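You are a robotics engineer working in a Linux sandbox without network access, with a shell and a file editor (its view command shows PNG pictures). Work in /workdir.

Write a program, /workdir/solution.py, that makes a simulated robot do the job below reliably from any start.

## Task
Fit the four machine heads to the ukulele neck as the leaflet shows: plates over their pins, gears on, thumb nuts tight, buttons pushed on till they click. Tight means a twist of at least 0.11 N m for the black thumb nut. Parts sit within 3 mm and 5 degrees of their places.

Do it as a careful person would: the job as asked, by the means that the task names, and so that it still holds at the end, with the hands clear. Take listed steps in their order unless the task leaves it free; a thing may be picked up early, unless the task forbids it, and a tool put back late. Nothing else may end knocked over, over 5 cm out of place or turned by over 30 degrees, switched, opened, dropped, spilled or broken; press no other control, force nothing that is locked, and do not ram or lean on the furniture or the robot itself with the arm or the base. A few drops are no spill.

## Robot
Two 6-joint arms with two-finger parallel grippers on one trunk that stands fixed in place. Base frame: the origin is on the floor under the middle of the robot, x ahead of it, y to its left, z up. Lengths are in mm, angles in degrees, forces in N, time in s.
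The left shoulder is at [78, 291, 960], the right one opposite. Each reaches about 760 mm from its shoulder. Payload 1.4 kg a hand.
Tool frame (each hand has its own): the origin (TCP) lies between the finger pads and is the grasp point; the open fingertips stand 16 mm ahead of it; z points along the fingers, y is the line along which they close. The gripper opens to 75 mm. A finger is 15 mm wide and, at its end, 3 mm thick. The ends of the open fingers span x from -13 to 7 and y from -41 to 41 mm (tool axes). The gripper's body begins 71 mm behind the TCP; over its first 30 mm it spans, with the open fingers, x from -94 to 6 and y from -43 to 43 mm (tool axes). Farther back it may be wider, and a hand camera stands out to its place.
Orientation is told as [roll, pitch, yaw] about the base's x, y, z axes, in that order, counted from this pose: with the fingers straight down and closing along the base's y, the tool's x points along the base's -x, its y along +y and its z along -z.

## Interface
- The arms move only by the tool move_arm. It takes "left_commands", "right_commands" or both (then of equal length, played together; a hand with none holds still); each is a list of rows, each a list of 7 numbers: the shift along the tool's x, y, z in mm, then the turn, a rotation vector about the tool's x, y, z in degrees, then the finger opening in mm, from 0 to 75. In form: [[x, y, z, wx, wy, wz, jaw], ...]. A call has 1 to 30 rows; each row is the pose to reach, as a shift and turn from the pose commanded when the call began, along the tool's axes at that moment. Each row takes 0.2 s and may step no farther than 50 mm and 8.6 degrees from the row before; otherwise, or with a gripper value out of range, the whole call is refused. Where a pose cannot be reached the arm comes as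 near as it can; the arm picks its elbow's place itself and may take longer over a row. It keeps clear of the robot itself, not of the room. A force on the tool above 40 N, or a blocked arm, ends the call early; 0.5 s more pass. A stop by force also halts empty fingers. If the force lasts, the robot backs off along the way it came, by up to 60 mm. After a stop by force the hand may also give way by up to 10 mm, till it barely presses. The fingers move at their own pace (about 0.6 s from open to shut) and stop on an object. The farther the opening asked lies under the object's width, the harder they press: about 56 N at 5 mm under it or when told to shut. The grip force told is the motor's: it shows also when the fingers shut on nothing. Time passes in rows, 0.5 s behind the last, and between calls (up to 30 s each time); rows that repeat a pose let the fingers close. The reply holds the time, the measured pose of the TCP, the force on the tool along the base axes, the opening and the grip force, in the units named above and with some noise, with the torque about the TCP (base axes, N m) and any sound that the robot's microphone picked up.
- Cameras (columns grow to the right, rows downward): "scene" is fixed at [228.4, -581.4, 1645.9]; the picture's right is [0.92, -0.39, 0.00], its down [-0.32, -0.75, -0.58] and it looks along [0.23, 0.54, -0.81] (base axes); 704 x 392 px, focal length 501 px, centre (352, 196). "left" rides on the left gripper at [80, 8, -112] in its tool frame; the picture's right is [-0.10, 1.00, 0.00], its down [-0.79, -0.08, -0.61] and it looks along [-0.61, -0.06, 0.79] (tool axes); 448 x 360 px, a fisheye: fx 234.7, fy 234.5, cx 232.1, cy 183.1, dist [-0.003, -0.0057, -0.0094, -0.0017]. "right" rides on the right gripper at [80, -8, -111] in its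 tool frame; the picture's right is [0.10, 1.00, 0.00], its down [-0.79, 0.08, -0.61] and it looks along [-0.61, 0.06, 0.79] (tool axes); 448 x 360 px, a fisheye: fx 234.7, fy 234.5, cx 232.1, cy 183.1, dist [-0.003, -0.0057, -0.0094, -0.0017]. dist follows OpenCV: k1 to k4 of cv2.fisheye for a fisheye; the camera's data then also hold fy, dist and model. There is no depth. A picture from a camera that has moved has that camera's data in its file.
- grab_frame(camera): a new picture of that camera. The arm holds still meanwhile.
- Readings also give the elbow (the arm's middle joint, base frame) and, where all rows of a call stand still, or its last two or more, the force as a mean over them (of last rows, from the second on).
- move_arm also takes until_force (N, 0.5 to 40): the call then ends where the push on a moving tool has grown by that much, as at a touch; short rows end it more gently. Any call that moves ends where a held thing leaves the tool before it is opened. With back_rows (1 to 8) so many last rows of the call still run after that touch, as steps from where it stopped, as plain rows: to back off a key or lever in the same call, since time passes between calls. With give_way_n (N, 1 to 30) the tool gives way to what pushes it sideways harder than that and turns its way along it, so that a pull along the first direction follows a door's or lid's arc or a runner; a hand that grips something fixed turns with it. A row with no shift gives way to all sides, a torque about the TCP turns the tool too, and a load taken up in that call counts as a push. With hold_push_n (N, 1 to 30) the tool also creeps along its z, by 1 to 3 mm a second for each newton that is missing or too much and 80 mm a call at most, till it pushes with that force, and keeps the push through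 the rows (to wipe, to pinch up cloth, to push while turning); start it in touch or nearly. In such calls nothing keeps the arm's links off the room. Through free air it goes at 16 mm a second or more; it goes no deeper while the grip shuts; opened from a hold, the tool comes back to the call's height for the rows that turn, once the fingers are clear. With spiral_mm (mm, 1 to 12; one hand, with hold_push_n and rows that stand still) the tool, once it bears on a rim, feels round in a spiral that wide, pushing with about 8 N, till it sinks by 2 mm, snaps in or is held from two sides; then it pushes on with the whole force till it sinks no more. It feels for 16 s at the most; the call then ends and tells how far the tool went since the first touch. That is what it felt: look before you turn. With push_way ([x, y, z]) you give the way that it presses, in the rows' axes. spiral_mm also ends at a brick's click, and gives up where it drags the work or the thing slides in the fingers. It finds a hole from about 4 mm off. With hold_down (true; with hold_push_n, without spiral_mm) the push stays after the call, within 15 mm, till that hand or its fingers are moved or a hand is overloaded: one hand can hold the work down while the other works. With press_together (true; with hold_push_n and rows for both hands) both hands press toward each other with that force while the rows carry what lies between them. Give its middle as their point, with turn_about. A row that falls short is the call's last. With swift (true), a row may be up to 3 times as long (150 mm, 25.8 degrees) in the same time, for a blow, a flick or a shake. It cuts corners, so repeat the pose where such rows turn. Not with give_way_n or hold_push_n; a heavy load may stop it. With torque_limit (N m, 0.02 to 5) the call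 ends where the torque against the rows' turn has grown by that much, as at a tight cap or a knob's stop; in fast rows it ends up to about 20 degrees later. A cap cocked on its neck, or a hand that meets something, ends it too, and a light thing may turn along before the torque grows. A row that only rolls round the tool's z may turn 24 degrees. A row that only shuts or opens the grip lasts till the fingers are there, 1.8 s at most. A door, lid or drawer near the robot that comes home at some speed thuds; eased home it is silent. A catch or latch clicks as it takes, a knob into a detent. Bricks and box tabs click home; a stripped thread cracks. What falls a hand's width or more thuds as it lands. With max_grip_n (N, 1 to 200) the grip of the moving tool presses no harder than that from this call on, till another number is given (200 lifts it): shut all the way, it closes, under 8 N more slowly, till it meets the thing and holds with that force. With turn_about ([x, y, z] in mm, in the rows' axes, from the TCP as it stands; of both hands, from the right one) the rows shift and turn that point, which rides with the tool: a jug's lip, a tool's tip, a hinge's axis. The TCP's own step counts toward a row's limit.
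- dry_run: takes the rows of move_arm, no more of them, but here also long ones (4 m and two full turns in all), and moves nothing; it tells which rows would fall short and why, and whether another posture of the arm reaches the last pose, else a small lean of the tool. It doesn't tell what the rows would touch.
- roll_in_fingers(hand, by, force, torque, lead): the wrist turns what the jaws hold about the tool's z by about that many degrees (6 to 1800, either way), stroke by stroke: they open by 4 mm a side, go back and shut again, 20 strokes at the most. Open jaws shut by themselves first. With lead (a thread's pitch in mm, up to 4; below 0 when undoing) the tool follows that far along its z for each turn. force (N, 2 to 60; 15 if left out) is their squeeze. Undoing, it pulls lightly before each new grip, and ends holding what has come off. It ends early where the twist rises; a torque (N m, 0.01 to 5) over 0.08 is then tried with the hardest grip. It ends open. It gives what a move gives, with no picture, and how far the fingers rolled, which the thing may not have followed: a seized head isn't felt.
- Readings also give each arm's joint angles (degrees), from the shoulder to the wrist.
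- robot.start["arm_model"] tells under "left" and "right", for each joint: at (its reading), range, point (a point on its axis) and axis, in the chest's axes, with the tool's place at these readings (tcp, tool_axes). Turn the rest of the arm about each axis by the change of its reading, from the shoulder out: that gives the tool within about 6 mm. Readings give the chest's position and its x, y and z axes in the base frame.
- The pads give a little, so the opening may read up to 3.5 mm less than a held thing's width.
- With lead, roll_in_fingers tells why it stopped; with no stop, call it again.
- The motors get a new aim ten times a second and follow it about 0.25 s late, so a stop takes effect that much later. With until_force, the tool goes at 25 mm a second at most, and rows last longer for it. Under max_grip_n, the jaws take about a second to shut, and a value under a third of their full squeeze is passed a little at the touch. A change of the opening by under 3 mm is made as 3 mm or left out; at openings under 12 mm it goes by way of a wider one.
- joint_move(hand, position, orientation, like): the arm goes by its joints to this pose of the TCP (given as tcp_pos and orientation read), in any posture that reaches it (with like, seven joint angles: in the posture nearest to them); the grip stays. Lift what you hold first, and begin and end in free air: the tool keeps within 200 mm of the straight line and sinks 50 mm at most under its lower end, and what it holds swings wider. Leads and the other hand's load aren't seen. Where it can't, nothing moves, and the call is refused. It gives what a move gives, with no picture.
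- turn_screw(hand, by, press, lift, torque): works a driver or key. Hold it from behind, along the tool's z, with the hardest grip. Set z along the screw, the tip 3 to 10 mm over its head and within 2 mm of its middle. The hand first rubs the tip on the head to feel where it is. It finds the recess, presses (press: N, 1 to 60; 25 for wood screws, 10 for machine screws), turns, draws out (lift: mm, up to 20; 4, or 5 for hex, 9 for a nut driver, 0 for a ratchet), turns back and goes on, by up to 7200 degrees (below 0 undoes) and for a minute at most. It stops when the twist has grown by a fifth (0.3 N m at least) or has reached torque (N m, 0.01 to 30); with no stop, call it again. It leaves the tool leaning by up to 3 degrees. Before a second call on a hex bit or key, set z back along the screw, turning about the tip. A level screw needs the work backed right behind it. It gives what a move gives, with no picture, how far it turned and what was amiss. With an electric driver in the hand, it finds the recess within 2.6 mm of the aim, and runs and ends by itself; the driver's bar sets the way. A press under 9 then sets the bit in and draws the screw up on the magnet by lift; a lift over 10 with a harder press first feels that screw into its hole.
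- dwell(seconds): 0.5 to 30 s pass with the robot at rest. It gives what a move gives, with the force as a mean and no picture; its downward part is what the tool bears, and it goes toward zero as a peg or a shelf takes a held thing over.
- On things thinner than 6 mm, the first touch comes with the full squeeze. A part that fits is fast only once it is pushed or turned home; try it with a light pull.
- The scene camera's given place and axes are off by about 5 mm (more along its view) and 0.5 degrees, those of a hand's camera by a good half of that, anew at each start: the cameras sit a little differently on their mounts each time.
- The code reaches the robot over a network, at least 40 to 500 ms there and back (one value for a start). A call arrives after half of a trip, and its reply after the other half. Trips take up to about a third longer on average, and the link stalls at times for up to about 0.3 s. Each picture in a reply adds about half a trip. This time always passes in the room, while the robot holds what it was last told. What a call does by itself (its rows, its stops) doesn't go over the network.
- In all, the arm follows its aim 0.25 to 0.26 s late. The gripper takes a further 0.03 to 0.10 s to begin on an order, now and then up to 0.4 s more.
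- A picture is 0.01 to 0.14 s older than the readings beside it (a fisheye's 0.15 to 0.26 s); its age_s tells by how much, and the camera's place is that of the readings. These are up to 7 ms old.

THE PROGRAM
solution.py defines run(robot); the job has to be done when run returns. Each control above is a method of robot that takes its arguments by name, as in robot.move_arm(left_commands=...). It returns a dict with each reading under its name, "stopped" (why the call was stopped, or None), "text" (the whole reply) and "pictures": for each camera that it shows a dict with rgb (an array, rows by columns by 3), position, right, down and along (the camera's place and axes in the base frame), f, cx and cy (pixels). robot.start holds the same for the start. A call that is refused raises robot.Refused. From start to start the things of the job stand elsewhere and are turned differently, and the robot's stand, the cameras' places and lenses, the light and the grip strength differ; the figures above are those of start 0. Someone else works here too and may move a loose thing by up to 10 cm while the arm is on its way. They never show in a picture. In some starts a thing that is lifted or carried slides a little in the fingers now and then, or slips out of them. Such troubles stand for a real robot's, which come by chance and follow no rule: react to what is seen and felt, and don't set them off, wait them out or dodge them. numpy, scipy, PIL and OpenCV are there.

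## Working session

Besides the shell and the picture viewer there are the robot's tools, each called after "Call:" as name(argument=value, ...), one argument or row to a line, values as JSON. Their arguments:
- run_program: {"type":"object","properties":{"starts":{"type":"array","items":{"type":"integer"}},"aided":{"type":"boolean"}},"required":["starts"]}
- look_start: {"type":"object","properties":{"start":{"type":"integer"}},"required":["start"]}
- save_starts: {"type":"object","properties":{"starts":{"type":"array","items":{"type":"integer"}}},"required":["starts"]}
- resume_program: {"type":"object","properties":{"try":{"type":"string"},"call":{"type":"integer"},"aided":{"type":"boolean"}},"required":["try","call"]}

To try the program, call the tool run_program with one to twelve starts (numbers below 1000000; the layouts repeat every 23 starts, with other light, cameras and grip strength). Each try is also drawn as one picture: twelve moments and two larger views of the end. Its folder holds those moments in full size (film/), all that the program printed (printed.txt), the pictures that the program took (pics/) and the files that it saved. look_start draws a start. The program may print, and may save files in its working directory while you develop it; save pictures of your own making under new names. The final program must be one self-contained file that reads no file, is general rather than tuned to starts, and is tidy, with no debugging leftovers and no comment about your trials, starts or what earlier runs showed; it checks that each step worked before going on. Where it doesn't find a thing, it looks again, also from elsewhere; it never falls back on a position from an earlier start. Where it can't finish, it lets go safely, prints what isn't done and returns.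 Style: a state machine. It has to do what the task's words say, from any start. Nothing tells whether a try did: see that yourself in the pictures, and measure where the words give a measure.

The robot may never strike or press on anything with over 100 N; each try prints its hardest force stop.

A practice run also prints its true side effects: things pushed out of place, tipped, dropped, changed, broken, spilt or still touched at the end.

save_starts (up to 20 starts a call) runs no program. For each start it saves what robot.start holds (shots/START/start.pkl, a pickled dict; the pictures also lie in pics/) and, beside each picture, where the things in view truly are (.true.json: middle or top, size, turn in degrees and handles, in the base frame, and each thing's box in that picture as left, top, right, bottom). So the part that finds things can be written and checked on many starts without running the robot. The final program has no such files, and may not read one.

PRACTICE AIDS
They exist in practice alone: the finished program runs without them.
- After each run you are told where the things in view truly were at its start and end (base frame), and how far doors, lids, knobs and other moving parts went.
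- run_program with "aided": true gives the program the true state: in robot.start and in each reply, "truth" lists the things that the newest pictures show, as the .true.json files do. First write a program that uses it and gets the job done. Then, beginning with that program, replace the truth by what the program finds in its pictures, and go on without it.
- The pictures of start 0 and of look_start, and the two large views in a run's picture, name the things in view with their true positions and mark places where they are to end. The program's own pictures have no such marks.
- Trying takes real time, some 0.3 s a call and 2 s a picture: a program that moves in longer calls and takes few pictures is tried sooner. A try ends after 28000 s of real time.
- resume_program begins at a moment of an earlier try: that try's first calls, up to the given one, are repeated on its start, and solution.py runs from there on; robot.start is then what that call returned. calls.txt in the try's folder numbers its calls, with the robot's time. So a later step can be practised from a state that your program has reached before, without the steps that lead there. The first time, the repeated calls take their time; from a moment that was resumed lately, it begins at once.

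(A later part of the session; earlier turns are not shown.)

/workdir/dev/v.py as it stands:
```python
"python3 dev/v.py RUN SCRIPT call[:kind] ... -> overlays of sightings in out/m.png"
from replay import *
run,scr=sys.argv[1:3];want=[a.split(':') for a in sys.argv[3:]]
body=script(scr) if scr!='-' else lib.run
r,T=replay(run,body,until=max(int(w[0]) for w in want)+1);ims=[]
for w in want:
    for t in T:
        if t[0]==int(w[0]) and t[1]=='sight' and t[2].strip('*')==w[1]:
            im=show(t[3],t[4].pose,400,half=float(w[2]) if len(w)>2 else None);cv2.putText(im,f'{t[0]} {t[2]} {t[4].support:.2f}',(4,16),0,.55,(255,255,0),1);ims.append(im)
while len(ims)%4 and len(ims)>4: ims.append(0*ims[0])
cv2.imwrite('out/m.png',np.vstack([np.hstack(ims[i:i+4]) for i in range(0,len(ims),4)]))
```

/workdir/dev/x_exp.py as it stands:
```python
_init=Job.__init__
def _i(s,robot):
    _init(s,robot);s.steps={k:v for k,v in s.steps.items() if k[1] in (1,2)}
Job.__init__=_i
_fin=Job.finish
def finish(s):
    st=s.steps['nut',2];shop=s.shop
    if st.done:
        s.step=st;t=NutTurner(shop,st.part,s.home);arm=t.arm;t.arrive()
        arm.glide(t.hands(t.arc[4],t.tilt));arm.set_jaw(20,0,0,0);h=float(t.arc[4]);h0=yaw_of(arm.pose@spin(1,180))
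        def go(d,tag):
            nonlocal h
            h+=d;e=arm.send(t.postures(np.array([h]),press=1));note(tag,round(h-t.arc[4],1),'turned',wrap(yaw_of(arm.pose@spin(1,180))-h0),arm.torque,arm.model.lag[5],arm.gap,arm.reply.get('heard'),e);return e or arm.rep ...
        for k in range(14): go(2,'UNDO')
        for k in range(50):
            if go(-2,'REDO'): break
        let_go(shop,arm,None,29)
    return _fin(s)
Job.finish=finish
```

Call:
run_program(
  starts=[16,5,14,0],
)

```text
start 16: the program ran to its end; ended at 1630 s after 530 calls; force stops 0; side effects: none; picture: runs/021_start16/film.png
truly, at the start (base frame, mm): machine head middle [363.0, -50.0, 746.0], turned -76.0 degrees; brass gear middle [251.0, -148.0, 744.0], turned -23.0 degrees; machine head middle [326.0, -129.0, 746.0], turned -92.0 degrees; brass gear middle [362.0, 30.0, 744.0], turned 28.0 degrees; machine head middle [269.0, -256.0, 746.0], turned -70.0 degrees; machine head middle [323.0, -339.0, 746.0], turned -66.0 degrees; brass gear middle [314.0, 179.0, 744.0], turned -84.0 degrees; black thumb nut middle [520.0, 162.0, 745.0], turned -112.0 degrees; tuning button middle [264.0, 141.0, 744.0], turned -50.0 degrees; black thumb nut middle [387.0, 144.0, 745.0], turned -149.0 degrees; tuning button middle [246.0, 82.0, 744.0], turned -130.0 degrees; black thumb nut middle [387.0, -232.0, 745.0], turned -15.0 degrees; tuning button middle [299.0, -19.0, 744.0], turned -92.0 degrees; black thumb nut middle [320.0, 100.0, 745.0], turned 127.0 degrees; tuning button middle [277.0, -73.0, 744.0], turned -84.0 degrees; lamp jewel middle [302.0, 230.0, 751.0], turned -90.0 degrees
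truly, at the end (base frame, mm): machine head middle [480.0, -5.0, 797.0], turned 90.0 degrees; brass gear middle [422.0, -74.0, 797.0], turned -123.0 degrees; machine head middle [326.0, -129.0, 746.0], turned -92.0 degrees; brass gear middle [362.0, 30.0, 744.0], turned 28.0 degrees; machine head middle [411.0, -76.0, 797.0], turned -88.0 degrees; brass gear middle [671.0, 148.0, 744.0], turned -24.0 degrees; machine head middle [323.0, -339.0, 746.0], turned -66.0 degrees; brass gear middle [424.0, 111.0, 744.0], turned 73.0 degrees; black thumb nut middle [520.0, 162.0, 745.0], turned -112.0 degrees; tuning button middle [264.0, 141.0, 744.0], turned -50.0 degrees; black thumb nut middle [387.0, 144.0, 745.0], turned -149.0 degrees; tuning button middle [246.0, 82.0, 744.0], turned -130.0 degrees; black thumb nut middle [387.0, -232.0, 745.0], turned -15.0 degrees; tuning button middle [299.0, -19.0, 744.0], turned -92.0 degrees; black thumb nut middle [320.0, 100.0, 745.0], turned 127.0 degrees; tuning button middle [277.0, -73.0, 744.0], turned -84.0 degrees
put_on: the machine head plate does not go down its post
check: the brass gear sits amiss
pick: the fingers did not close on the brass gear
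bring: the part has shifted too far in the fingers
bring: the part has shifted too far in the fingers
put_on: the brass gear does not go down its post
bring: the part has shifted too far in the fingers
put_on: the brass gear does not go down its post
put_on: the brass gear does not go down its post
bring: the part has shifted too far in the fingers
bring: the part has shifted too far in the fingers
bring: the part has shifted too far in the fingers
bring: the part has shifted too far in the fingers
bring: the part has shifted too far in the fingers
bring: the part has shifted too far in the fingers
bring: the part has shifted too far in the fingers
bring: the part has shifted too far in the fingers
Not done: brass gear 2, brass gear 3, thumb nut 2, thumb nut 3, tuning button 2, tuning button 3
cpu 62

start 5: the program ran to its end; ended at 842 s after 255 calls; force stops 1, the hardest at 40 N; side effects: none; picture: runs/021_start5/film.png
truly, at the start (base frame, mm): machine head middle [402.0, -129.0, 746.0], turned -80.0 degrees; brass gear middle [442.0, 82.0, 744.0], turned 167.0 degrees; machine head middle [412.0, -198.0, 746.0], turned -98.0 degrees; brass gear middle [542.0, 181.0, 744.0], turned 44.0 degrees; machine head middle [470.0, -276.0, 746.0], turned -74.0 degrees; brass gear middle [323.0, -77.0, 744.0], turned -177.0 degrees; machine head middle [362.0, -348.0, 746.0], turned -106.0 degrees; brass gear middle [345.0, -219.0, 744.0], turned 4.0 degrees; black thumb nut middle [558.0, 242.0, 745.0], turned -59.0 degrees; tuning button middle [411.0, 130.0, 744.0], turned -89.0 degrees; black thumb nut middle [469.0, 130.0, 745.0], turned 45.0 degrees; tuning button middle [443.0, 16.0, 744.0], turned -102.0 degrees; tuning button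 middle [342.0, 9.0, 744.0], turned -117.0 degrees; black thumb nut middle [608.0, 138.0, 745.0], turned 107.0 degrees; tuning button middle [407.0, -53.0, 744.0], turned -89.0 degrees; fuse cap middle [402.0, 288.0, 749.0], turned -90.0 degrees
truly, at the end (base frame, mm): machine head middle [402.0, -129.0, 746.0], turned -80.0 degrees; brass gear middle [442.0, 82.0, 744.0], turned 167.0 degrees; machine head middle [510.0, -75.0, 796.0], turned -93.0 degrees; brass gear middle [568.0, -6.0, 797.0], turned 7.0 degrees; machine head middle [470.0, -276.0, 746.0], turned -74.0 degrees; brass gear middle [522.0, -74.0, 797.0], turned 107.0 degrees; machine head middle [580.0, -4.0, 797.0], turned 92.0 degrees; brass gear middle [345.0, -219.0, 744.0], turned 4.0 degrees; black thumb nut middle [522.0, -74.0, 806.0], turned -153.0 degrees; tuning button middle [411.0, 130.0, 744.0], turned -89.0 degrees; black thumb nut middle [469.0, 130.0, 745.0], turned 45.0 degrees; tuning button middle [443.0, 16.0, 744.0], turned -102.0 degrees; tuning button middle [342.0, 9.0, 744.0], turned -117.0 degrees; black thumb nut middle [608.0, 138.0, 745.0], turned 107.0 degrees; tuning button middle [477.0, -89.0, 797.0], turned -93.0 degrees; fuse cap middle [402.0, 288.0, 749.0], turned -90.0 degrees
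approach: no hand can take the thumb nut
approach: no hand can take the thumb nut
approach: no hand can take the thumb nut
approach: no hand can take the thumb nut
approach: no hand can take the thumb nut
approach: no hand can take the thumb nut
approach: no hand can take the thumb nut
approach: no hand can take the thumb nut
approach: the right arm ended early: stopped in row 4 (right hand): the force on the tool passed its limit at 40 N (the readings are from after the stop); the commanded pose is now the measured one
Not done: thumb nut 3, tuning button 3
cpu 45

start 14: the program ran to its end; ended at 173 s after 49 calls; force stops 0; side effects: none; picture: runs/021_start14/film.png
truly, at the start (base frame, mm): machine head middle [300.0, -339.0, 746.0], turned -124.0 degrees; brass gear middle [397.0, -275.0, 744.0], turned -161.0 degrees; machine head middle [218.0, -360.0, 746.0], turned -155.0 degrees; brass gear middle [521.0, -134.0, 744.0], turned -135.0 degrees; machine head middle [175.0, -438.0, 746.0], turned -135.0 degrees; brass gear middle [348.0, -117.0, 744.0], turned -73.0 degrees; machine head middle [111.0, -538.0, 746.0], turned -154.0 degrees; brass gear middle [196.0, -294.0, 744.0], turned -133.0 degrees; black thumb nut middle [567.0, -211.0, 745.0], turned 21.0 degrees; tuning button middle [421.0, -123.0, 744.0], turned -145.0 degrees; black thumb nut middle [450.0, -74.0, 745.0], turned 66.0 degrees; tuning button middle [420.0, -201.0, 744.0], turned -157.0 degrees; black thumb nut middle [498.0, -216.0, 745.0], turned 177.0 degrees; tuning button middle [365.0, -228.0, 744.0], turned -124.0 degrees; black thumb nut middle [472.0, 16.0, 745.0], turned -28.0 degrees; tuning button middle [277.0, -258.0, 744.0], turned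 -115.0 degrees
truly, at the end (base frame, mm): machine head middle [300.0, -339.0, 746.0], turned -124.0 degrees; brass gear middle [397.0, -275.0, 744.0], turned -161.0 degrees; machine head middle [218.0, -360.0, 746.0], turned -155.0 degrees; brass gear middle [521.0, -134.0, 744.0], turned -135.0 degrees; machine head middle [175.0, -438.0, 746.0], turned -135.0 degrees; brass gear middle [348.0, -117.0, 744.0], turned -73.0 degrees; machine head middle [111.0, -538.0, 746.0], turned -154.0 degrees; brass gear middle [196.0, -294.0, 744.0], turned -133.0 degrees; black thumb nut middle [567.0, -211.0, 745.0], turned 21.0 degrees; tuning button middle [421.0, -123.0, 744.0], turned -145.0 degrees; black thumb nut middle [450.0, -74.0, 745.0], turned 66.0 degrees; tuning button middle [420.0, -201.0, 744.0], turned -157.0 degrees; black thumb nut middle [498.0, -216.0, 745.0], turned 177.0 degrees; tuning button middle [365.0, -228.0, 744.0], turned -124.0 degrees; black thumb nut middle [472.0, 16.0, 745.0], turned -28.0 degrees; tuning button middle [277.0, -258.0, 744.0], turned -115.0 degrees
approach: no hand can take the machine head plate
approach: no hand can take the machine head plate
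approach: no hand can take the machine head plate
approach: no hand can take the machine head plate
approach: no hand can take the machine head plate
approach: no hand can take the machine head plate
approach: no hand can take the machine head plate
approach: no hand can take the machine head plate
approach: no hand can take the machine head plate
approach: no hand can take the machine head plate
approach: no hand can take the machine head plate
approach: no hand can take the machine head plate
approach: no hand can take the machine head plate
approach: no hand can take the machine head plate
approach: no hand can take the machine head plate
approach: no hand can take the machine head plate
Not done: machine head plate 2, machine head plate 3, brass gear 2, brass gear 3, thumb nut 2, thumb nut 3, tuning button 2, tuning button 3
cpu 31

start 0: the program ran to its end; ended at 3526 s after 1106 calls; force stops 0; side effects: none; picture: runs/021_start0/film.png
truly, at the start (base frame, mm): machine head middle [460.0, -7.0, 746.0], turned -80.0 degrees; brass gear middle [596.0, -118.0, 744.0], turned 20.0 degrees; machine head middle [416.0, -94.0, 746.0], turned -85.0 degrees; brass gear middle [430.0, 139.0, 744.0], turned 40.0 degrees; machine head middle [391.0, -170.0, 746.0], turned -99.0 degrees; brass gear middle [319.0, 33.0, 744.0], turned -169.0 degrees; machine head middle [460.0, -239.0, 746.0], turned -95.0 degrees; brass gear middle [682.0, 237.0, 744.0], turned 16.0 degrees; tuning button middle [480.0, 186.0, 744.0], turned -77.0 degrees; black thumb nut middle [612.0, 193.0, 745.0], turned -126.0 degrees; tuning button middle [373.0, 116.0, 744.0], turned -91.0 degrees; black thumb nut middle [574.0, 133.0, 745.0], turned -55.0 degrees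; tuning button middle [473.0, 68.0, 744.0], turned -105.0 degrees; black thumb nut middle [515.0, 114.0, 745.0], turned -21.0 degrees; tuning button middle [377.0, 37.0, 744.0], turned -64.0 degrees; lamp jewel middle [402.0, 280.0, 751.0], turned -90.0 degrees
truly, at the end (base frame, mm): machine head middle [579.0, 46.0, 796.0], turned 92.0 degrees; brass gear middle [596.0, -118.0, 744.0], turned 20.0 degrees; machine head middle [416.0, -94.0, 746.0], turned -85.0 degrees; brass gear middle [568.0, 43.0, 797.0], turned 36.0 degrees; machine head middle [391.0, -170.0, 746.0], turned -99.0 degrees; brass gear middle [522.0, -24.0, 797.0], turned 139.0 degrees; machine head middle [510.0, -25.0, 796.0], turned -91.0 degrees; brass gear middle [682.0, 237.0, 744.0], turned 16.0 degrees; tuning button middle [490.0, -90.0, 744.0], turned -172.0 degrees; black thumb nut middle [522.0, -24.0, 806.0], turned 160.0 degrees; tuning button middle [478.0, -40.0, 797.0], turned -91.0 degrees; black thumb nut middle [568.0, 44.0, 806.0], turned -70.0 degrees; black thumb nut middle [515.0, 114.0, 745.0], turned -21.0 degrees; tuning button middle [377.0, 37.0, 744.0], turned -64.0 degrees; fuse cap middle [402.0, 338.0, 749.0], turned -90.0 degrees; lamp jewel middle [402.0, 280.0, 751.0], turned -90.0 degrees
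tighten: the thumb nut is not between the fingers
tighten: the thumb nut is not between the fingers
tighten: the thumb nut is not between the fingers
tighten: the left arm ended early: stopped in row 9 (left hand): the held thing left the tool; the commanded pose is now the measured one
tighten: the left arm ended early: stopped in row 9 (left hand): the held thing left the tool; the commanded pose is now the measured one
tighten: the left arm ended early: stopped in row 9 (left hand): the held thing left the tool; the commanded pose is now the measured one
push_on: the button has not clicked
put_back: the left arm ended early: stopped in row 24 (left hand): the arm was blocked; the commanded pose is now the measured one
put_back: the left arm ended early: stopped in row 10 (left hand): the held thing left the tool; the commanded pose is now the measured one
push_on: the button's socket does not find the shaft
check: the tuning button sits amiss
bring: the part has shifted too far in the fingers
put_back: the left arm ended early: row 1 steps farther than a row can; nothing moved
push_on: the button's socket does not find the shaft
push_on: the button's socket does not find the shaft
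push_on: the button's socket does not find the shaft
push_on: the button's socket does not find the shaft
push_on: the left arm ended early: stopped in row 19 (left hand): the held thing left the tool; the commanded pose is now the measured one
Not done: tuning button 3
cpu 70
```

```bash
cd /workdir/runs/021_start16; awk '/SURVEYED/{f=1} f' notes.txt | grep -v "see neck ok\|STATE\|pick off" | cut -c1-170 | head -120
```

```text
[56 t=169] SURVEYED ('nut', 1.0, 390.0, 144.0) ('nut', 1.0, 323.0, 100.0) ('button', 1.0, 278.0, -73.0) ('button', 1.0, 301.0, -19.0) ('button', 1.0, 267.0, 141.0) ('butt
[56 t=169] PLAN plate 1 [ 268.27 -256.79  740.65] right 0.0 -5.0 True 7.81 [424.74 -74.9  784.29] -0.33
[59 t=208]   see plate ok sup 0.92 n 136 sur 1.6 [-1.59  0.44  2.77  0.08 -0.1  -0.05]
[59 t=208] confirm plate 0.41 0.25 -0.51
[61 t=212]   see plate ok sup 0.85 n 134 sur 0.9 [ 0.22  0.11 -0.28  0.08  0.12 -0.15]
[62 t=217] touch 0.84
[64 t=222] gap 9.4 58.5
[67 t=229]   see plate ok sup 0.94 n 125 sur 1.8 [-0.57 -0.02 -0.32  0.86 -0.38  1.53]
[67 t=229] line up True [-0.08 -1.43 11.49  0.86 -0.32  0.86] [0.36 0.39 0.64 0.53 0.63 0.29]
[69 t=233]   see plate ok sup 0.94 n 122 sur 0.8 [ 0.13  0.1  -0.24  0.21 -0.12  0.05]
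[69 t=233] line up True [ 0.63 -0.59 -0.87  0.21 -0.12 -0.09] [0.29 0.32 0.55 0.45 0.53 0.23]
[70 t=237] lower 0 13 0 [ 1.33  1.13 19.27  0.4  -0.32  0.02] [0.9 0.4 2.2]
[71 t=237]   see plate ok sup 0.94 n 122 sur 0.6 [ 0.06  0.03 -0.15  0.18 -0.07 -0.04]
[73 t=247] lower 1 13 0 [ 1.36  0.21 18.92  0.3  -0.2  -0.19] [-0.7 -0.4  0.9]
[74 t=247]   see plate ok sup 0.93 n 122 sur 0.6 [ 0.06  0.05 -0.1   0.14 -0.08  0.01]
[76 t=258] lower 2 13 0 [-0.54 -0.22 12.49 -0.23  0.16  0.02] [-1.3 -0.1 -0.7]
[77 t=262] lower 0 0 4 [ 0.54  1.16 10.66  0.41 -0.04 -0.22] [-0.9 -0.9  7.1]
[78 t=262]   see plate ok sup 0.94 n 112 sur 1.5 [0.06 0.09 0.02 0.17 0.1  0.02]
[81 t=275] lower 1 0 4 [ 0.7   1.24 10.17  0.6  -0.24 -0.11] [ 0.1 -0.6  6.8]
[82 t=275]   see plate ok sup 0.93 n 111 sur 1.4 [0.04 0.07 0.04 0.11 0.14 0.01]
[85 t=288] lower 2 0 4 [ 0.87  1.39 10.14  0.52 -0.23 -0.15] [ 0.3 -0.9  6.1]
[86 t=288]   see plate ok sup 0.93 n 110 sur 1.6 [ 0.05  0.07  0.03  0.12  0.14 -0.01]
[89 t=300] lower 3 0 4 [ 0.99  1.1   9.47  0.43 -0.22 -0.14] [ 0.1 -0.8  7.4]
[90 t=300]   see plate ok sup 0.93 n 107 sur 1.4 [ 0.02  0.06  0.04  0.14  0.11 -0.02]
[93 t=313] lower 4 0 4 [ 1.5   1.36  9.53  0.4  -0.37 -0.  ] [1.3 0.4 8.3]
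[94 t=313]   see plate ok sup 0.93 n 108 sur 1.7 [ 0.03  0.08  0.03  0.11  0.09 -0.01]
[97 t=326] lower 5 0 4 [ 1.59  1.43  9.37  0.49 -0.24 -0.15] [0.6 0.3 6.3]
[97 t=326] TROUBLE the machine head plate does not go down its post
[101 t=340]   see plate ok sup 0.84 n 121 sur 1.5 [ 0.03  0.04  0.06  0.05  0.07 -0.03]
[102 t=346] set down at -1.47 [ 0.3 -0.3  2.5]
[104 t=351] PLAN plate 1 [ 316.1  -225.94  745.42] right 0.0 5.0 True 5.22 [424.53 -74.51 789.04] -0.18
[106 t=355]   see plate ok sup 0.85 n 137 sur 0.8 [-0.51 -0.64  0.4   0.08 -0.03 -0.07]
[106 t=355] confirm plate 0.31 0.22 -85.49
[108 t=359]   see plate ok sup 0.85 n 139 sur 0.9 [ 0.04  0.33 -0.09  0.19  0.12  0.07]
[109 t=364] touch -0.51
[111 t=369] gap 6.1 57.5
[114 t=376]   see plate ok sup 0.94 n 121 sur 1.3 [ 0.54  0.31 -0.1  -0.56  0.17 -0.09]
[114 t=376] line up True [ 0.7  -0.37 11.24 -0.8   0.16 -0.14] [0.38 0.34 0.53 0.48 0.49 0.27]
[116 t=380]   see plate ok sup 0.93 n 121 sur 1.0 [ 0.07  0.09 -0.17 -0.03  0.03 -0.07]
[116 t=380] line up True [-1.12 -0.65 -3.37 -0.27  0.33  0.02] [0.33 0.3  0.47 0.4  0.4  0.22]
[118 t=384]   see plate ok sup 0.96 n 121 sur 0.7 [ 0.09  0.06 -0.06 -0.15 -0.04  0.04]
[118 t=384] line up True [ 0.37 -0.98 -0.92 -0.33  0.04  0.01] [0.3  0.26 0.42 0.34 0.34 0.18]
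[119 t=388] lower 0 13 0 [ 0.5  -0.61 12.98 -0.22 -0.05 -0.19] [ 0.  -0.6 -0.9]
[120 t=393] lower 0 0 4 [ 0.98 -0.36 -0.48 -0.09 -0.3  -0.08] [-0.4  0.2  4. ]
[123 t=398]   see plate ok sup 0.83 n 131 sur 0.7 [ 0.06  0.04 -0.2  -0.08  0.23 -0.39]
[123 t=398] AFTER plate [ 0.02 -0.   -0.09 -0.08  0.22 -0.38]
[123 t=398] PLAN plate 2 [364.43 -50.77 745.11] left 180.0 -10.0 False 19.87 [451.26 116.91 738.96] -135.0
[127 t=415]   see plate ok sup 0.90 n 90 sur 0.3 [ 0.28  0.84  0.07  0.02  0.01 -0.09]
[127 t=415] confirm plate 0.0 0.0 -13.78
[129 t=418]   see plate ok sup 0.82 n 83 sur 0.7 [-0.01 -0.1   0.11 -0.    0.05  0.14]
[130 t=424] touch 0.08
[132 t=429] gap 9.2 57.7
[136 t=442]   see plate ok sup 0.92 n 107 sur 1.2 [-0.16  0.31  0.04  0.48  0.54 -0.36]
[137 t=448] set down at 1.17 [ 1.  -0.3  2.9]
[139 t=454] PLAN plate 2 [459.65 126.05 743.88] left 180.0 10.0 True 5.18 [470.8   -7.01 787.46] 179.64
[141 t=458]   see plate ok sup 0.91 n 130 sur 1.3 [-0.34  1.33 -0.52  0.04 -0.29  1.36]
[141 t=458] confirm plate 0.34 0.23 90.32
[143 t=462]   see plate ok sup 0.94 n 136 sur 1.5 [-0.35  0.09 -0.03 -0.01 -0.16 -0.42]
[144 t=467] touch 0.1
[146 t=472] gap 6.1 58.0
[149 t=479]   see plate ok sup 0.60 n 99 sur 0.9 [-0.32  0.03  0.33  0.19 -0.09 -0.32]
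[149 t=479] line up True [ 0.43 -0.25 10.73 -0.08 -0.38 -0.31] [0.42 0.26 0.5  0.72 0.64 0.43]
[151 t=483]   see plate ok sup 0.92 n 98 sur 0.9 [ 0.11  0.04  0.01 -0.24 -0.37 -0.  ]
[151 t=483] line up True [ 0.39 -0.5  -2.14 -0.62 -0.5   0.21] [0.37 0.22 0.45 0.6  0.54 0.35]
[153 t=486]   see plate ok sup 0.90 n 98 sur 0.8 [ 0.11  0.02  0.02 -0.03 -0.23 -0.  ]
[153 t=486] line up True [ 0.44  0.3  -2.63 -0.15 -0.48  0.05] [0.34 0.2  0.42 0.53 0.47 0.31]
[155 t=490]   see plate ok sup 0.84 n 98 sur 0.5 [ 0.08  0.01  0.05 -0.02 -0.12 -0.04]
[155 t=490] line up True [ 0.41  0.05 -3.01 -0.24 -0.24 -0.06] [0.32 0.19 0.39 0.48 0.43 0.28]
[157 t=496] lower 0 13 0 [ 0.13  0.18 10.81  0.06 -0.03  0.1 ] [-0.4 -0.5 -1.3]
[158 t=501] lower 0 0 4 [-0.58 -1.08  0.9  -0.17  0.11  0.15] [-1.   0.   6.1]
[161 t=506]   see plate ok sup 0.82 n 128 sur 2.3 [-0.57 -0.13  0.33  0.11 -0.83  0.06]
[161 t=506] AFTER plate [-0.5  -0.1   0.21  0.11 -0.77  0.07]
[161 t=506] PLAN gear 1 [ 251.23 -148.88  741.74] right 75.0 10.0 True 4.6 [423.69 -74.48 789.45] -75.27
[164 t=518]   see gear ok sup 0.94 n 48 sur 0.7 [ 0.81  1.75  0.18 -0.03  0.03 -0.03]
[164 t=518] confirm gear 0.92 0.67 0.0
[166 t=522]   see neck NO sup 0.64 n 28 sur 0.3 [-0.2   0.33  0.11  0.01 -0.02  0.04]
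[166 t=522]   see gear ok sup 0.89 n 53 sur 0.5 [-0.3  -0.3   0.01 -0.03  0.05  0.  ]
[168 t=532] touch -1.59
[170 t=537] gap 22.8 58.1
[173 t=544]   see gear ok sup 0.63 n 30 sur 0.7 [ 0.38  0.05  0.16  0.05 -0.09  0.  ]
[173 t=544] line up True [-0.01 -0.16 11.06 -0.07 -0.03  0.33] [0.47 0.35 0.56 0.81 0.81 0.26]
[175 t=548]   see gear* ok sup 0.71 n 31 sur 1.4 [ 0.82 -0.85 -0.88 -0.06  7.67 -0.07]
[175 t=548] line up True [ 0.73 -1.14 -2.58 -0.16  7.77 -0.  ] [1.65 0.4  1.46 2.12 2.28 0.3 ]
[177 t=552]   see gear* ok sup 0.76 n 29 sur 1.3 [-1.37  0.59  1.66  0.35 -6.71 -0.04]
[177 t=552] line up True [-1.84 -0.67 -0.75  0.12 -6.43 -0.07] [1.76 0.42 1.99 2.75 3.5  0.26]
[179 t=556]   see gear ok sup 0.66 n 32 sur 1.0 [ 0.51  0.08 -0.85  0.55 -0.32  0.  ]
[179 t=556] line up True [ 0.08  0.1  -1.25  0.6  -0.09  0.04] [1.36 0.34 1.46 2.19 2.42 0.26]
[180 t=559] lower 0 11 0 [ 0.26 -0.54 11.24 -0.19  0.1  -0.14] [-0.9  0.1  0.2]
[181 t=564] lower 0 5 3 [ 1.38  0.06  8.39  0.05 -0.16 -0.  ] [-1.3 -0.4  3.6]
[182 t=564]   see gear ok sup 0.61 n 31 sur 0.6 [-0.17  0.03  0.07 -0.37  0.35 -0.  ]
[184 t=575] lower 1 5 3 [ 1.23  0.59  8.71  0.09 -0.18  0.08] [ 0.6 -0.1  5.4]
[185 t=575]   see gear ok sup 0.72 n 32 sur 0.6 [ 0.16 -0.03 -0.25 -0.14 -0.12  0.  ]
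[187 t=587] lower 2 5 3 [ 0.49  1.02  8.19  0.06 -0.1   0.11] [-0.3  0.3  4.6]
[188 t=587]   see gear ok sup 0.81 n 32 sur 0.8 [-0.15 -0.08  0.1   0.44  0.58 -0.  ]
[190 t=598] lower 3 5 3 [ 0.72  0.64  8.41  0.09 -0.15 -0.01] [ 0.7 -1.5  5.1]
[191 t=598]   see gear ok sup 0.69 n 32 sur 0.5 [ 0.03 -0.05 -0.07 -0.34  0.41 -0.01]
[193 t=610] lower 4 5 3 [ 0.63  0.34  8.38  0.16 -0.11  0.03] [-0.6  0.1  4.7]
[194 t=610]   see gear ok sup 0.84 n 32 sur 0.7 [-0.07 -0.05  0.03  0.07  0.57 -0.  ]
[196 t=621] lower 5 5 3 [-0.35  0.4   2.13  0.22  0.13 -0.18] [0.4 0.3 1. ]
[199 t=627]   see gear* ok sup 0.74 n 43 sur 1.2 [ 0.08  0.69  1.97 -4.36 -2.39 -0.07]
[199 t=627] AFTER gear [ 0.11  0.68  1.94 -4.34 -2.45  0.  ]
[199 t=627] PLAN gear 1 [423.8  -73.42 794.49] right 30.0 10.0 True 4.62 [423.86 -74.41 788.56] -30.25
[202 t=635]   see gear ok sup 0.77 n 44 sur 0.6 [-0.    0.01  0.12  0.37 -1.26 -0.04]
[204 t=642] gap 5.3 57.7
[204 t=642] TROUBLE the fingers did not close on the brass gear
[206 t=647] PLAN gear 1 [316.78 179.86 740.9 ] left 315.0 15.0 True 5.65 [423.8  -74.41 788.62] -0.26
[209 t=658]   see gear ok sup 0.92 n 48 sur 0.9 [-2.25  1.19  0.5   0.05  0.08  0.04]
[209 t=658] confirm gear 0.94 0.67 0.0
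[211 t=661]   see gear ok sup 0.92 n 53 sur 0.7 [-0.47  0.38  0.63  0.02  0.04  0.01]
[212 t=666] touch -1.04
[214 t=672] gap 22.1 58.1
[217 t=678]   see gear* ok sup 0.60 n 30 sur 2.9 [ 1.76 -0.5   1.58  1.62 20.72  0.11]
[217 t=678] line up True [ 1.78 -0.82 13.22  1.48 20.69  0.04] [2.34 0.63 0.96 1.65 1.68 0.43]
[217 t=678] TROUBLE the part has shifted too far in the fingers
[220 t=687]   see neck NO sup 0.44 n 142 sur 0.9 [ 0.41 -0.8   1.04 -0.31 -0.11 -0.02]
[220 t=687]   see gear* ok sup 0.78 n 36 sur 2.4 [ -3.63   0.95  -0.92   0.05 -14.56  -0.02]
[221 t=693] set down at 2.37 [ 0.2 -0.9  3.7]
[223 t=699] PLAN gear 1 [345.55 -51.75 741.33] right 135.0 10.0 True 4.98 [423.88 -74.48 789.03] -135.29
[226 t=711]   see gear ok sup 0.85 n 48 sur 1.3 [ 2.01  1.16 -0.08  0.02 -0.01  0.04]
[226 t=711] confirm gear 0.9 0.47 45.12
```

```bash
cd /workdir; python3 dev/v.py 021_start16 dev/x_exp.py 71:plate:50 82:plate:50 173:gear:40 175:gear:40 199:gear:50 202:gear:50 217:gear:40 220:gear:40
```

```text
put_on: the machine head plate does not go down its post
check: the brass gear sits amiss
pick: the fingers did not close on the brass gear
bring: the part has shifted too far in the fingers
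replay: end 221
```

View /workdir/out/m.png

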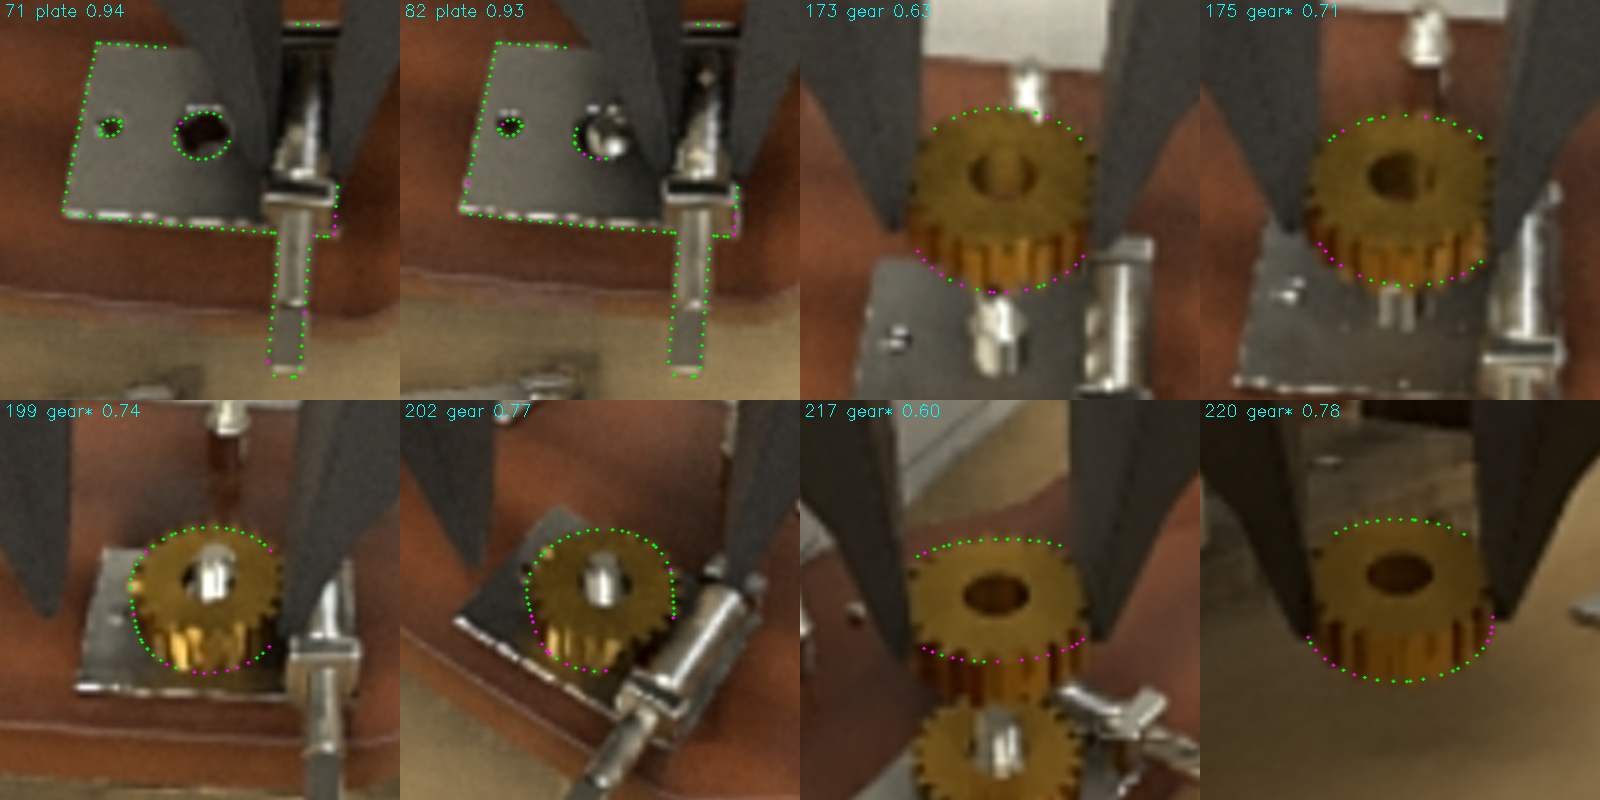

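```bash
cd /workdir/runs/021_start0; awk '/SURVEYED/{f=1} f' notes.txt | grep -v "see .* ok\|see neck\|STATE\|pick off\|touch\|line up\|confirm" | cut -c1-150 | awk '!/STROKE/ || (c++%3==0)' | head -190
```

```text
[52 t=167] SURVEYED ('button', 1.0, 465.0, 74.0) ('button', 1.0, 470.0, 194.0) ('button', 1.0, 365.0, 121.0) ('button', 1.0, 371.0, 42.0) ('gear', 0.9
[52 t=167] PLAN plate 1 [ 458.15 -233.51  741.44] right 0.0 20.0 True 6.59 [517.23 -17.19 785.1 ] 0.99
[60 t=222] gap 6.0 55.8
[68 t=241] lower 0 13 0 [-0.44 -0.06 11.95 -0.08  0.06  0.1 ] [1.5 0.6 0.4]
[69 t=246] lower 0 0 4 [-0.79 -0.63  1.4  -0.27  0.06  0.11] [-0.4 -0.1  3.7]
[73 t=260] lower 1 0 4 [-1.08 -0.02  1.38 -0.22  0.33  0.04] [0.1 0.6 4.9]
[77 t=274] lower 2 0 4 [-1.13 -0.21  1.39 -0.08  0.22  0.06] [-0.5  0.1  4.9]
[81 t=288] lower 3 0 4 [-0.64 -0.4   1.34 -0.23  0.13  0.06] [-0.6  0.   3.6]
[85 t=302] lower 4 0 4 [-0.49 -0.07  1.22 -0.24  0.26  0.06] [ 0.5 -0.3  3.8]
[88 t=307] AFTER plate [ 0.17 -0.08  0.04  0.02  1.01 -0.41]
[88 t=307] PLAN plate 2 [454.41  -1.02 742.63] right 0.0 40.0 False 21.96 [347.13 -19.22 736.48] 60.0
[95 t=330] gap 6.0 55.7
[99 t=343] set down at 1.25 [-0.2  0.3  3.3]
[101 t=349] PLAN plate 2 [344.65 -29.37 744.15] left 180.0 20.0 True 7.31 [561.02  50.99 787.72] -178.99
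[110 t=378] gap 6.0 56.3
[117 t=398] lower 0 13 0 [ 1.3  -0.38  8.7  -0.22 -0.35 -0.02] [-0.2  0.5 -1.3]
[118 t=403] lower 0 0 4 [ 1.69 -0.72 -0.84 -0.42 -0.33 -0.02] [-0.2 -0.7  3.6]
[121 t=408] AFTER plate [-0.3  -0.31  0.25  0.38 -0.69  0.71]
[121 t=408] PLAN gear 1 [311.91  36.69 742.76] right 45.0 20.0 True 6.44 [517.72 -15.92 790.42] -13.97
[129 t=436] gap 22.8 56.5
[135 t=451] lower 0 11 0 [ 0.32 -0.39 11.01 -0.06 -0.13  0.08] [ 0.2 -0.3 -0.6]
[136 t=455] lower 0 5 3 [-0.43  0.03  5.89 -0.25  0.11  0.21] [-0.4 -1.   2.9]
[139 t=461] AFTER gear [ 0.03  0.26  0.01 -0.05 -0.04 -0.  ]
[139 t=461] PLAN gear 2 [421.74 145.55 742.99] left 0.0 25.0 True 7.25 [562.45  53.04 790.67] -28.92
[147 t=488] gap 22.1 56.3
[153 t=503] lower 0 11 0 [-0.12 -0.27 11.19 -0.04  0.22  0.03] [-1.4  0.7  0.4]
[154 t=507] lower 0 5 3 [ 0.06 -0.16  8.14 -0.04 -0.09 -0.07] [-0.8  0.9  2.9]
[158 t=521] lower 1 5 3 [-0.6   0.74  4.9   0.21  0.05 -0.09] [-0.3  0.4  1.9]
[161 t=526] AFTER gear [ 0.08 -0.32  0.03  0.2   0.05  0.  ]
[161 t=526] PLAN nut 1 [600.14 202.51 742.96] left 0.0 25.0 True 7.1 [517.87 -16.2  797.66] -58.94
[168 t=548] gap 16.6 53.9
[174 t=565] lower 0 6 3 [ 0.65 -0.24  5.48 -0.01  0.01 -0.  ] [ 0.  -0.8  2.8]
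[177 t=571] AFTER nut [ 0.41 -0.22  6.37  0.04  0.16 -0.  ]
[177 t=571] ARC right 35.0 [104 -40]
[180 t=582] HEIGHT True [ 0.4  -0.17  6.06 -0.    0.18 -0.  ]
[183 t=593] HEIGHT True [ 0.48 -0.02  6.26  0.01  0.1  -0.  ]
[185 t=604] STROKE gap 17.3 13.7 [ 0.2 -0.6  0.5] [-0.02  0.08  0.02] 0.86 None
[194 t=640] STROKE gap 16.3 10.4 [-2.1 -2.2 -0.3] [-0.08  0.02  0.02] 0.63 None
[198 t=654] HEIGHT True [ 0.45 -0.01  4.51 -0.01  0.01 -0.  ]
[201 t=669] STROKE gap 16.3 11.2 [ 1.3  0.6 -1.2] [-0.07  0.06  0.05] 0.52 None
[207 t=697] STROKE gap 16.3 9.6 [-1.8 -1.9  0.6] [-0.06 -0.01  0.03] 0.37 None
[209 t=700] HEIGHT True [ 0.42  0.    2.7  -0.01 -0.07  0.  ]
[214 t=725] STROKE gap 16.1 14.9 [-0.9 -1.6  0.7] [-0.04  0.    0.06] 0.54 None
[220 t=747] HEIGHT True [ 0.38 -0.01  0.78 -0.04 -0.1  -0.  ]
[221 t=753] STROKE gap 17.0 15.0 [-0.6 -1.9  0.2] [0.   0.04 0.11] 0.92 None
[223 t=757] HEIGHT True [ 0.33 -0.03  0.32 -0.06 -0.09  0.  ]
[226 t=764] TIGHTEN [-0.08  0.07  0.07] 0.13 None
[227 t=765] TIGHTEN [-0.11 -0.2   0.09] 0.73 None
[228 t=766] TIGHTEN [-0.19 -0.16  0.07] 1.17 None
[229 t=768] TIGHTEN [-0.05 -0.17  0.15] 1.5 None
[230 t=769] TIGHTEN [-0.07  0.27  0.19] 1.38 None
[231 t=770] TIGHTEN [ 0.08 -0.23  0.18] 1.87 None
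[232 t=771] TIGHTEN [ 0.13 -0.3   0.21] 1.8 None
[233 t=772] TIGHTEN [ 0.14 -0.14  0.17] 1.75 None
[234 t=774] TIGHTEN [ 0.01 -0.16  0.15] 1.31 None
[235 t=775] TIGHTEN [-0.12  0.12  0.11] 0.89 None
[236 t=776] TIGHTEN [ 0.02 -0.07  0.17] 0.93 None
[237 t=777] TIGHTEN [ 0.11 -0.1   0.03] 0.69 None
[238 t=778] TIGHTEN [ 0.   -0.05 -0.01] 0.5 None
[239 t=780] TIGHTEN [-0.03  0.1  -0.02] -0.12 None
[240 t=781] TIGHTEN [ 0.15 -0.06 -0.03] -0.06 None
[241 t=782] TIGHTEN [-0.09 -0.06  0.08] 0.67 None
[242 t=783] TIGHTEN [-0.06  0.07  0.35] 1.74 None
[243 t=784] TIGHTEN [-0.07  0.15  0.41] 1.79 None
[246 t=790] PLATE [-0.06  0.25  0.   -0.    0.   -1.19]
[246 t=790] PLAN nut 2 [564.01 142.3  743.69] left 270.0 30.0 True 8.45 [562.39  52.78 798.47] 31.04
[254 t=818] gap 16.6 52.6
[265 t=845] lower 0 6 3 [ 0.72  0.16  5.11 -0.01 -0.02 -0.08] [ 0.5 -1.   3.3]
[268 t=850] AFTER nut [ 0.02  0.12  6.08  0.07  0.15 -0.  ]
[268 t=850] ARC left 45.0 [ 40 -96]
[270 t=857]   see nut NO sup 0.19 n 48 sur 2.9 [ 1.89  2.9   2.89  0.39 -0.5   0.04]
[270 t=857] HEIGHT False [ 0.02  0.12  6.08  0.07  0.15 -0.  ]
[273 t=868] HEIGHT True [ 0.09  0.13  6.35 -0.15  0.17  0.  ]
[281 t=902] STROKE gap 22.6 10.6 [-1.7 -0.6  1.7] [-0.02  0.02  0.06] -0.25 None
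[282 t=906] TROUBLE the thumb nut is not between the fingers
[285 t=911] AFTER nut [-0.    0.06  6.06  0.12 -0.07  0.  ]
[285 t=911] ARC left 45.0 [ 40 -96]
[288 t=923] HEIGHT True [-0.41  0.01  5.79 -0.08 -0.05  0.  ]
[291 t=935] HEIGHT True [-0.44 -0.1   5.69 -0.05 -0.11 -0.  ]
[299 t=970] STROKE gap 16.6 10.2 [-0.4 -0.7  1.5] [0.   0.1  0.02] 0.95 None
[306 t=994] HEIGHT True [-0.49 -0.12  4.55  0.05 -0.22  0.  ]
[307 t=1000] STROKE gap 0.0 1.9 [0.  1.  5.9] [0.05 0.02 0.07] 0.02 None
[308 t=1004] TROUBLE the thumb nut is not between the fingers
[311 t=1010] AFTER nut [ 0.23  0.34  5.49  0.02 -0.   -0.  ]
[311 t=1010] ARC left 45.0 [ 40 -96]
[314 t=1022] HEIGHT True [-0.24  0.29  4.03 -0.07  0.02  0.  ]
[317 t=1033] HEIGHT True [-0.17  0.05  4.62  0.05 -0.01  0.  ]
[325 t=1068] STROKE gap 16.3 9.8 [ 0.8 -0.9  1.9] [-0.01  0.08  0.02] 0.21 None
[332 t=1092] HEIGHT True [-0.19  0.05  1.08  0.06  0.01  0.  ]
[333 t=1098] STROKE gap 22.6 11.6 [-1.   0.9  3.5] [ 0.02 -0.02  0.05] -0.15 None
[334 t=1102] TROUBLE the thumb nut is not between the fingers
[337 t=1107] AFTER nut [-0.63 -0.23  3.02  1.55 -1.48  0.  ]
[337 t=1107] ARC left 40.0 [ 40 -88]
[340 t=1119] HEIGHT True [ 0.17  0.37  2.87  0.47 -1.06  0.  ]
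[343 t=1129] HEIGHT True [ 0.15  0.58  3.41  0.43 -1.42 -0.  ]
[351 t=1162] STROKE gap 17.0 12.0 [ 0.  -1.3 -0.5] [0.01 0.04 0.07] 0.42 None
[358 t=1186]   see nut NO sup 0.20 n 51 sur 2.9 [-1.42  1.53  5.12  0.41  0.54 -0.  ]
[358 t=1186] HEIGHT False [ 0.15  0.58  3.41  0.43 -1.42 -0.  ]
[359 t=1192] STROKE gap 17.3 14.1 [-2.7 -0.5 -0.8] [-0.01 -0.01  0.02] 0.39 None
[365 t=1218] STROKE gap 17.0 12.8 [-3.8 -0.8  0.8] [-0.02 -0.06  0.04] 0.36 None
[369 t=1230]   see nut NO sup 0.18 n 51 sur 3.9 [-1.46  4.14  3.03  0.66  0.77 -0.15]
[369 t=1230] HEIGHT False [ 0.15  0.58  3.41  0.43 -1.42 -0.  ]
[372 t=1245] STROKE gap 17.0 15.3 [ 2.2 -0.6  1.5] [-0.02 -0.01  0.02] 0.53 None
[374 t=1251] TROUBLE the left arm ended early: stopped in row 9 (left hand): the held thing left the tool; the commanded pose is now the measured one
[377 t=1257] AFTER nut [-0.79 -0.04 -0.88  0.54  3.06  0.  ]
[377 t=1257] ARC left 40.0 [ 40 -88]
[380 t=1266] HEIGHT True [-0.04  0.12 -0.49  1.39  0.59 -0.  ]
[383 t=1276] HEIGHT True [-0.03  0.08 -0.21  0.94  0.15  0.  ]
[388 t=1296] TROUBLE the left arm ended early: stopped in row 9 (left hand): the held thing left the tool; the commanded pose is now the measured one
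[391 t=1302] AFTER nut [-1.08 -0.11 -0.76 -0.5   1.55 -0.  ]
[391 t=1302] ARC left 40.0 [ 40 -88]
[394 t=1311] HEIGHT True [ 0.05  0.05 -0.32 -0.43  2.15  0.  ]
[397 t=1322] HEIGHT True [-0.04  0.19 -0.15 -0.81  1.91 -0.  ]
[402 t=1344] STROKE gap 17.3 15.2 [-2.5  1.5  2.3] [ 0.03 -0.02  0.11] 0.3 None
[404 t=1347]   see nut NO sup 0.15 n 52 sur 4.1 [-2.48  2.94  5.75  0.96  0.   -0.01]
[404 t=1347] HEIGHT False [-0.04  0.19 -0.15 -0.81  1.91 -0.  ]
[409 t=1365] TROUBLE the left arm ended early: stopped in row 9 (left hand): the held thing left the tool; the commanded pose is now the measured one
[412 t=1371] AFTER nut [-0.86  0.05 -0.67 -0.08  2.76 -0.  ]
[412 t=1371] ARC left 40.0 [ 40 -88]
[415 t=1380] HEIGHT True [ 0.17  0.24 -0.42  0.83  1.27 -0.  ]
[418 t=1390] HEIGHT True [ 0.07  0.31  0.13 -0.13  0.98 -0.  ]
[423 t=1412] STROKE gap 17.3 14.6 [-3.6  0.7  0.4] [-0.02 -0.03  0.07] 0.52 None
[431 t=1444] STROKE gap 17.3 14.4 [-3.7  0.1  0.2] [0.   0.05 0.11] 0.68 None
[433 t=1447]   see nut NO sup 0.16 n 51 sur 2.6 [-1.46  0.89  4.77  0.14  0.64  0.03]
[433 t=1447] HEIGHT False [ 0.07  0.31  0.13 -0.13  0.98 -0.  ]
[436 t=1456]   see nut NO sup 0.19 n 52 sur 6.9 [-3.14  6.97  6.95  1.22  1.32 -0.18]
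[436 t=1456] HEIGHT False [ 0.07  0.31  0.13 -0.13  0.98 -0.  ]
[439 t=1466] HEIGHT True [ 0.03  0.37 -4.92 -0.1   1.24 -0.  ]
[442 t=1473] TIGHTEN [0.   0.01 0.03] 0.0 None
[443 t=1474] TIGHTEN [ 0.05  0.01 -0.02] 0.51 None
[444 t=1476] TIGHTEN [ 0.01  0.01 -0.01] 0.14 None
[445 t=1477] TIGHTEN [0.   0.   0.02] 0.48 None
[446 t=1478] TIGHTEN [0.01 0.03 0.01] 0.17 None
[447 t=1479] TIGHTEN [0.07 0.   0.02] 0.17 None
[448 t=1480] TIGHTEN [ 0.02 -0.02  0.06] 0.32 None
[449 t=1481] TIGHTEN [ 0.05 -0.01  0.01] 0.45 None
[450 t=1482] TIGHTEN [ 0.01 -0.03  0.02] 0.45 None
[451 t=1484] TIGHTEN [ 0.01 -0.02  0.  ] 0.45 None
[452 t=1485] TIGHTEN [ 0.02 -0.01  0.03] 0.09 None
[453 t=1486] TIGHTEN [0.   0.02 0.02] 0.14 None
[454 t=1487] TIGHTEN [0.   0.   0.02] 0.31 None
[455 t=1488] TIGHTEN [ 0.03 -0.01  0.03] 0.48 None
[456 t=1490] TIGHTEN [0.   0.02 0.  ] 0.09 None
[457 t=1491] TIGHTEN [-0.01 -0.01  0.05] 0.39 None
[458 t=1492] TIGHTEN [-0.03 -0.03  0.06] 0.27 None
[459 t=1493] TIGHTEN [ 0.02 -0.01 -0.01] 0.45 None
[460 t=1494] TIGHTEN [-0.01 -0.02  0.06] 0.36 None
[461 t=1495] TIGHTEN [ 0.02 -0.01  0.04] 0.29 None
[462 t=1496] TIGHTEN [ 0.01 -0.01  0.04] 0.38 None
[463 t=1498] TIGHTEN [ 0.   -0.05  0.01] 0.21 None
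[464 t=1499] TIGHTEN [0.04 0.01 0.03] 0.48 None
[465 t=1500] TIGHTEN [-0.01 -0.02  0.01] 0.42 None
[466 t=1501] TIGHTEN [ 0.03 -0.02  0.05] 0.17 None
[467 t=1502] TIGHTEN [-0.02 -0.02  0.05] 0.51 None
[468 t=1504] TIGHTEN [-0.02 -0.05  0.02] 0.58 None
[469 t=1505] TIGHTEN [ 0.   -0.04  0.01] 0.27 None
[470 t=1506] TIGHTEN [-0.01 -0.04  0.01] 0.43 None
[471 t=1507] TIGHTEN [-0.02  0.01  0.02] 0.29 None
[472 t=1508] TIGHTEN [0.01 0.01 0.04] 0.36 None
[473 t=1510] TIGHTEN [ 0.   -0.01  0.03] 0.55 None
[474 t=1511] TIGHTEN [-0.02 -0.01  0.06] 0.51 None
[475 t=1512] TIGHTEN [ 0.05 -0.02  0.02] 0.67 None
[476 t=1513] TIGHTEN [0.01 0.   0.01] 0.46 None
[477 t=1514] TIGHTEN [ 0.04 -0.05  0.03] 0.43 None
[478 t=1516] TIGHTEN [0.01 0.01 0.03] 0.46 None
[479 t=1517] TIGHTEN [ 0.03 -0.02 -0.01] 0.74 None
[480 t=1518] TIGHTEN [-0.02  0.01  0.04] 0.76 None
[481 t=1519] TIGHTEN [0.02 0.01 0.04] 0.55 None
[487 t=1540] TIGHTEN [-0.05 -0.25 -0.08] -0.01 None
[488 t=1541] TIGHTEN [0.01 0.11 0.01] 0.49 None
[489 t=1542] TIGHTEN [0.01 0.05 0.1 ] 0.65 None
[490 t=1544] TIGHTEN [-0.06 -0.05  0.09] 1.33 None
[491 t=1545] TIGHTEN [-0.08  0.15  0.17] 1.59 None
[492 t=1546] TIGHTEN [ 0.   -0.19  0.3 ] 1.53 None
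[493 t=1547] TIGHTEN [-0.01 -0.03  0.21] 1.46 None
[494 t=1548] TIGHTEN [-0.06 -0.13  0.22] 1.55 None
[495 t=1549] TIGHTEN [0.15 0.13 0.4 ] 1.75 None
[496 t=1551] TIGHTEN [-0.02 -0.08  0.29] 1.8 None
[499 t=1556] PLATE [-0.52 -0.43  0.    0.    0.    2.28]
[499 t=1556] PLAN button 1 [469.75 193.98 742.63] left 0.0 15.0 True 5.75 [474.13 -32.22 789.92] -0.1
[506 t=1577] gap 25.9 54.8
[512 t=1589]   see plate NO sup 1.00 n 8 sur 2.8 [-1.25 -1.53  0.97 -0.07  0.02  0.28]
[512 t=1589] SHAFT [-23.06 -33.75   0.     0.     0.    -1.19] [-15.84   0.9    1.3    1.08   0.8    0.77]
[513 t=1595] BUTTON -6.3 1.5 [-11.49   1.6   -2.01   0.31   1.24  -0.14] [-2.3  1.5 -0.7]
[514 t=1602] SEEK [-11.71   1.8   -1.48   0.34   0.73  -0.06]
[515 t=1607] BUTTON -6.3 1.5 [-11.44   2.32  -2.28   0.51   1.25  -0.17] [-2.6  0.7  0.3]
[516 t=1614] SEEK [-11.21   1.93  -1.86   0.33   0.73  -0.06]
[517 t=1619] BUTTON -6.3 1.5 [-11.47   2.06  -2.     0.52   1.26  -0.16] [-1.9 -0.2  0. ]
[518 t=1623] BUTTON -14.3 0 [-14.23   0.71   0.55   0.05   0.08   0.05] [-0.6  0.5 -0.4]
[519 t=1623] SHAFT [-23.06 -33.75   0.     0.     0.    -1.19] [-14.45   0.76   0.75   0.18   0.35  -0.05]
```

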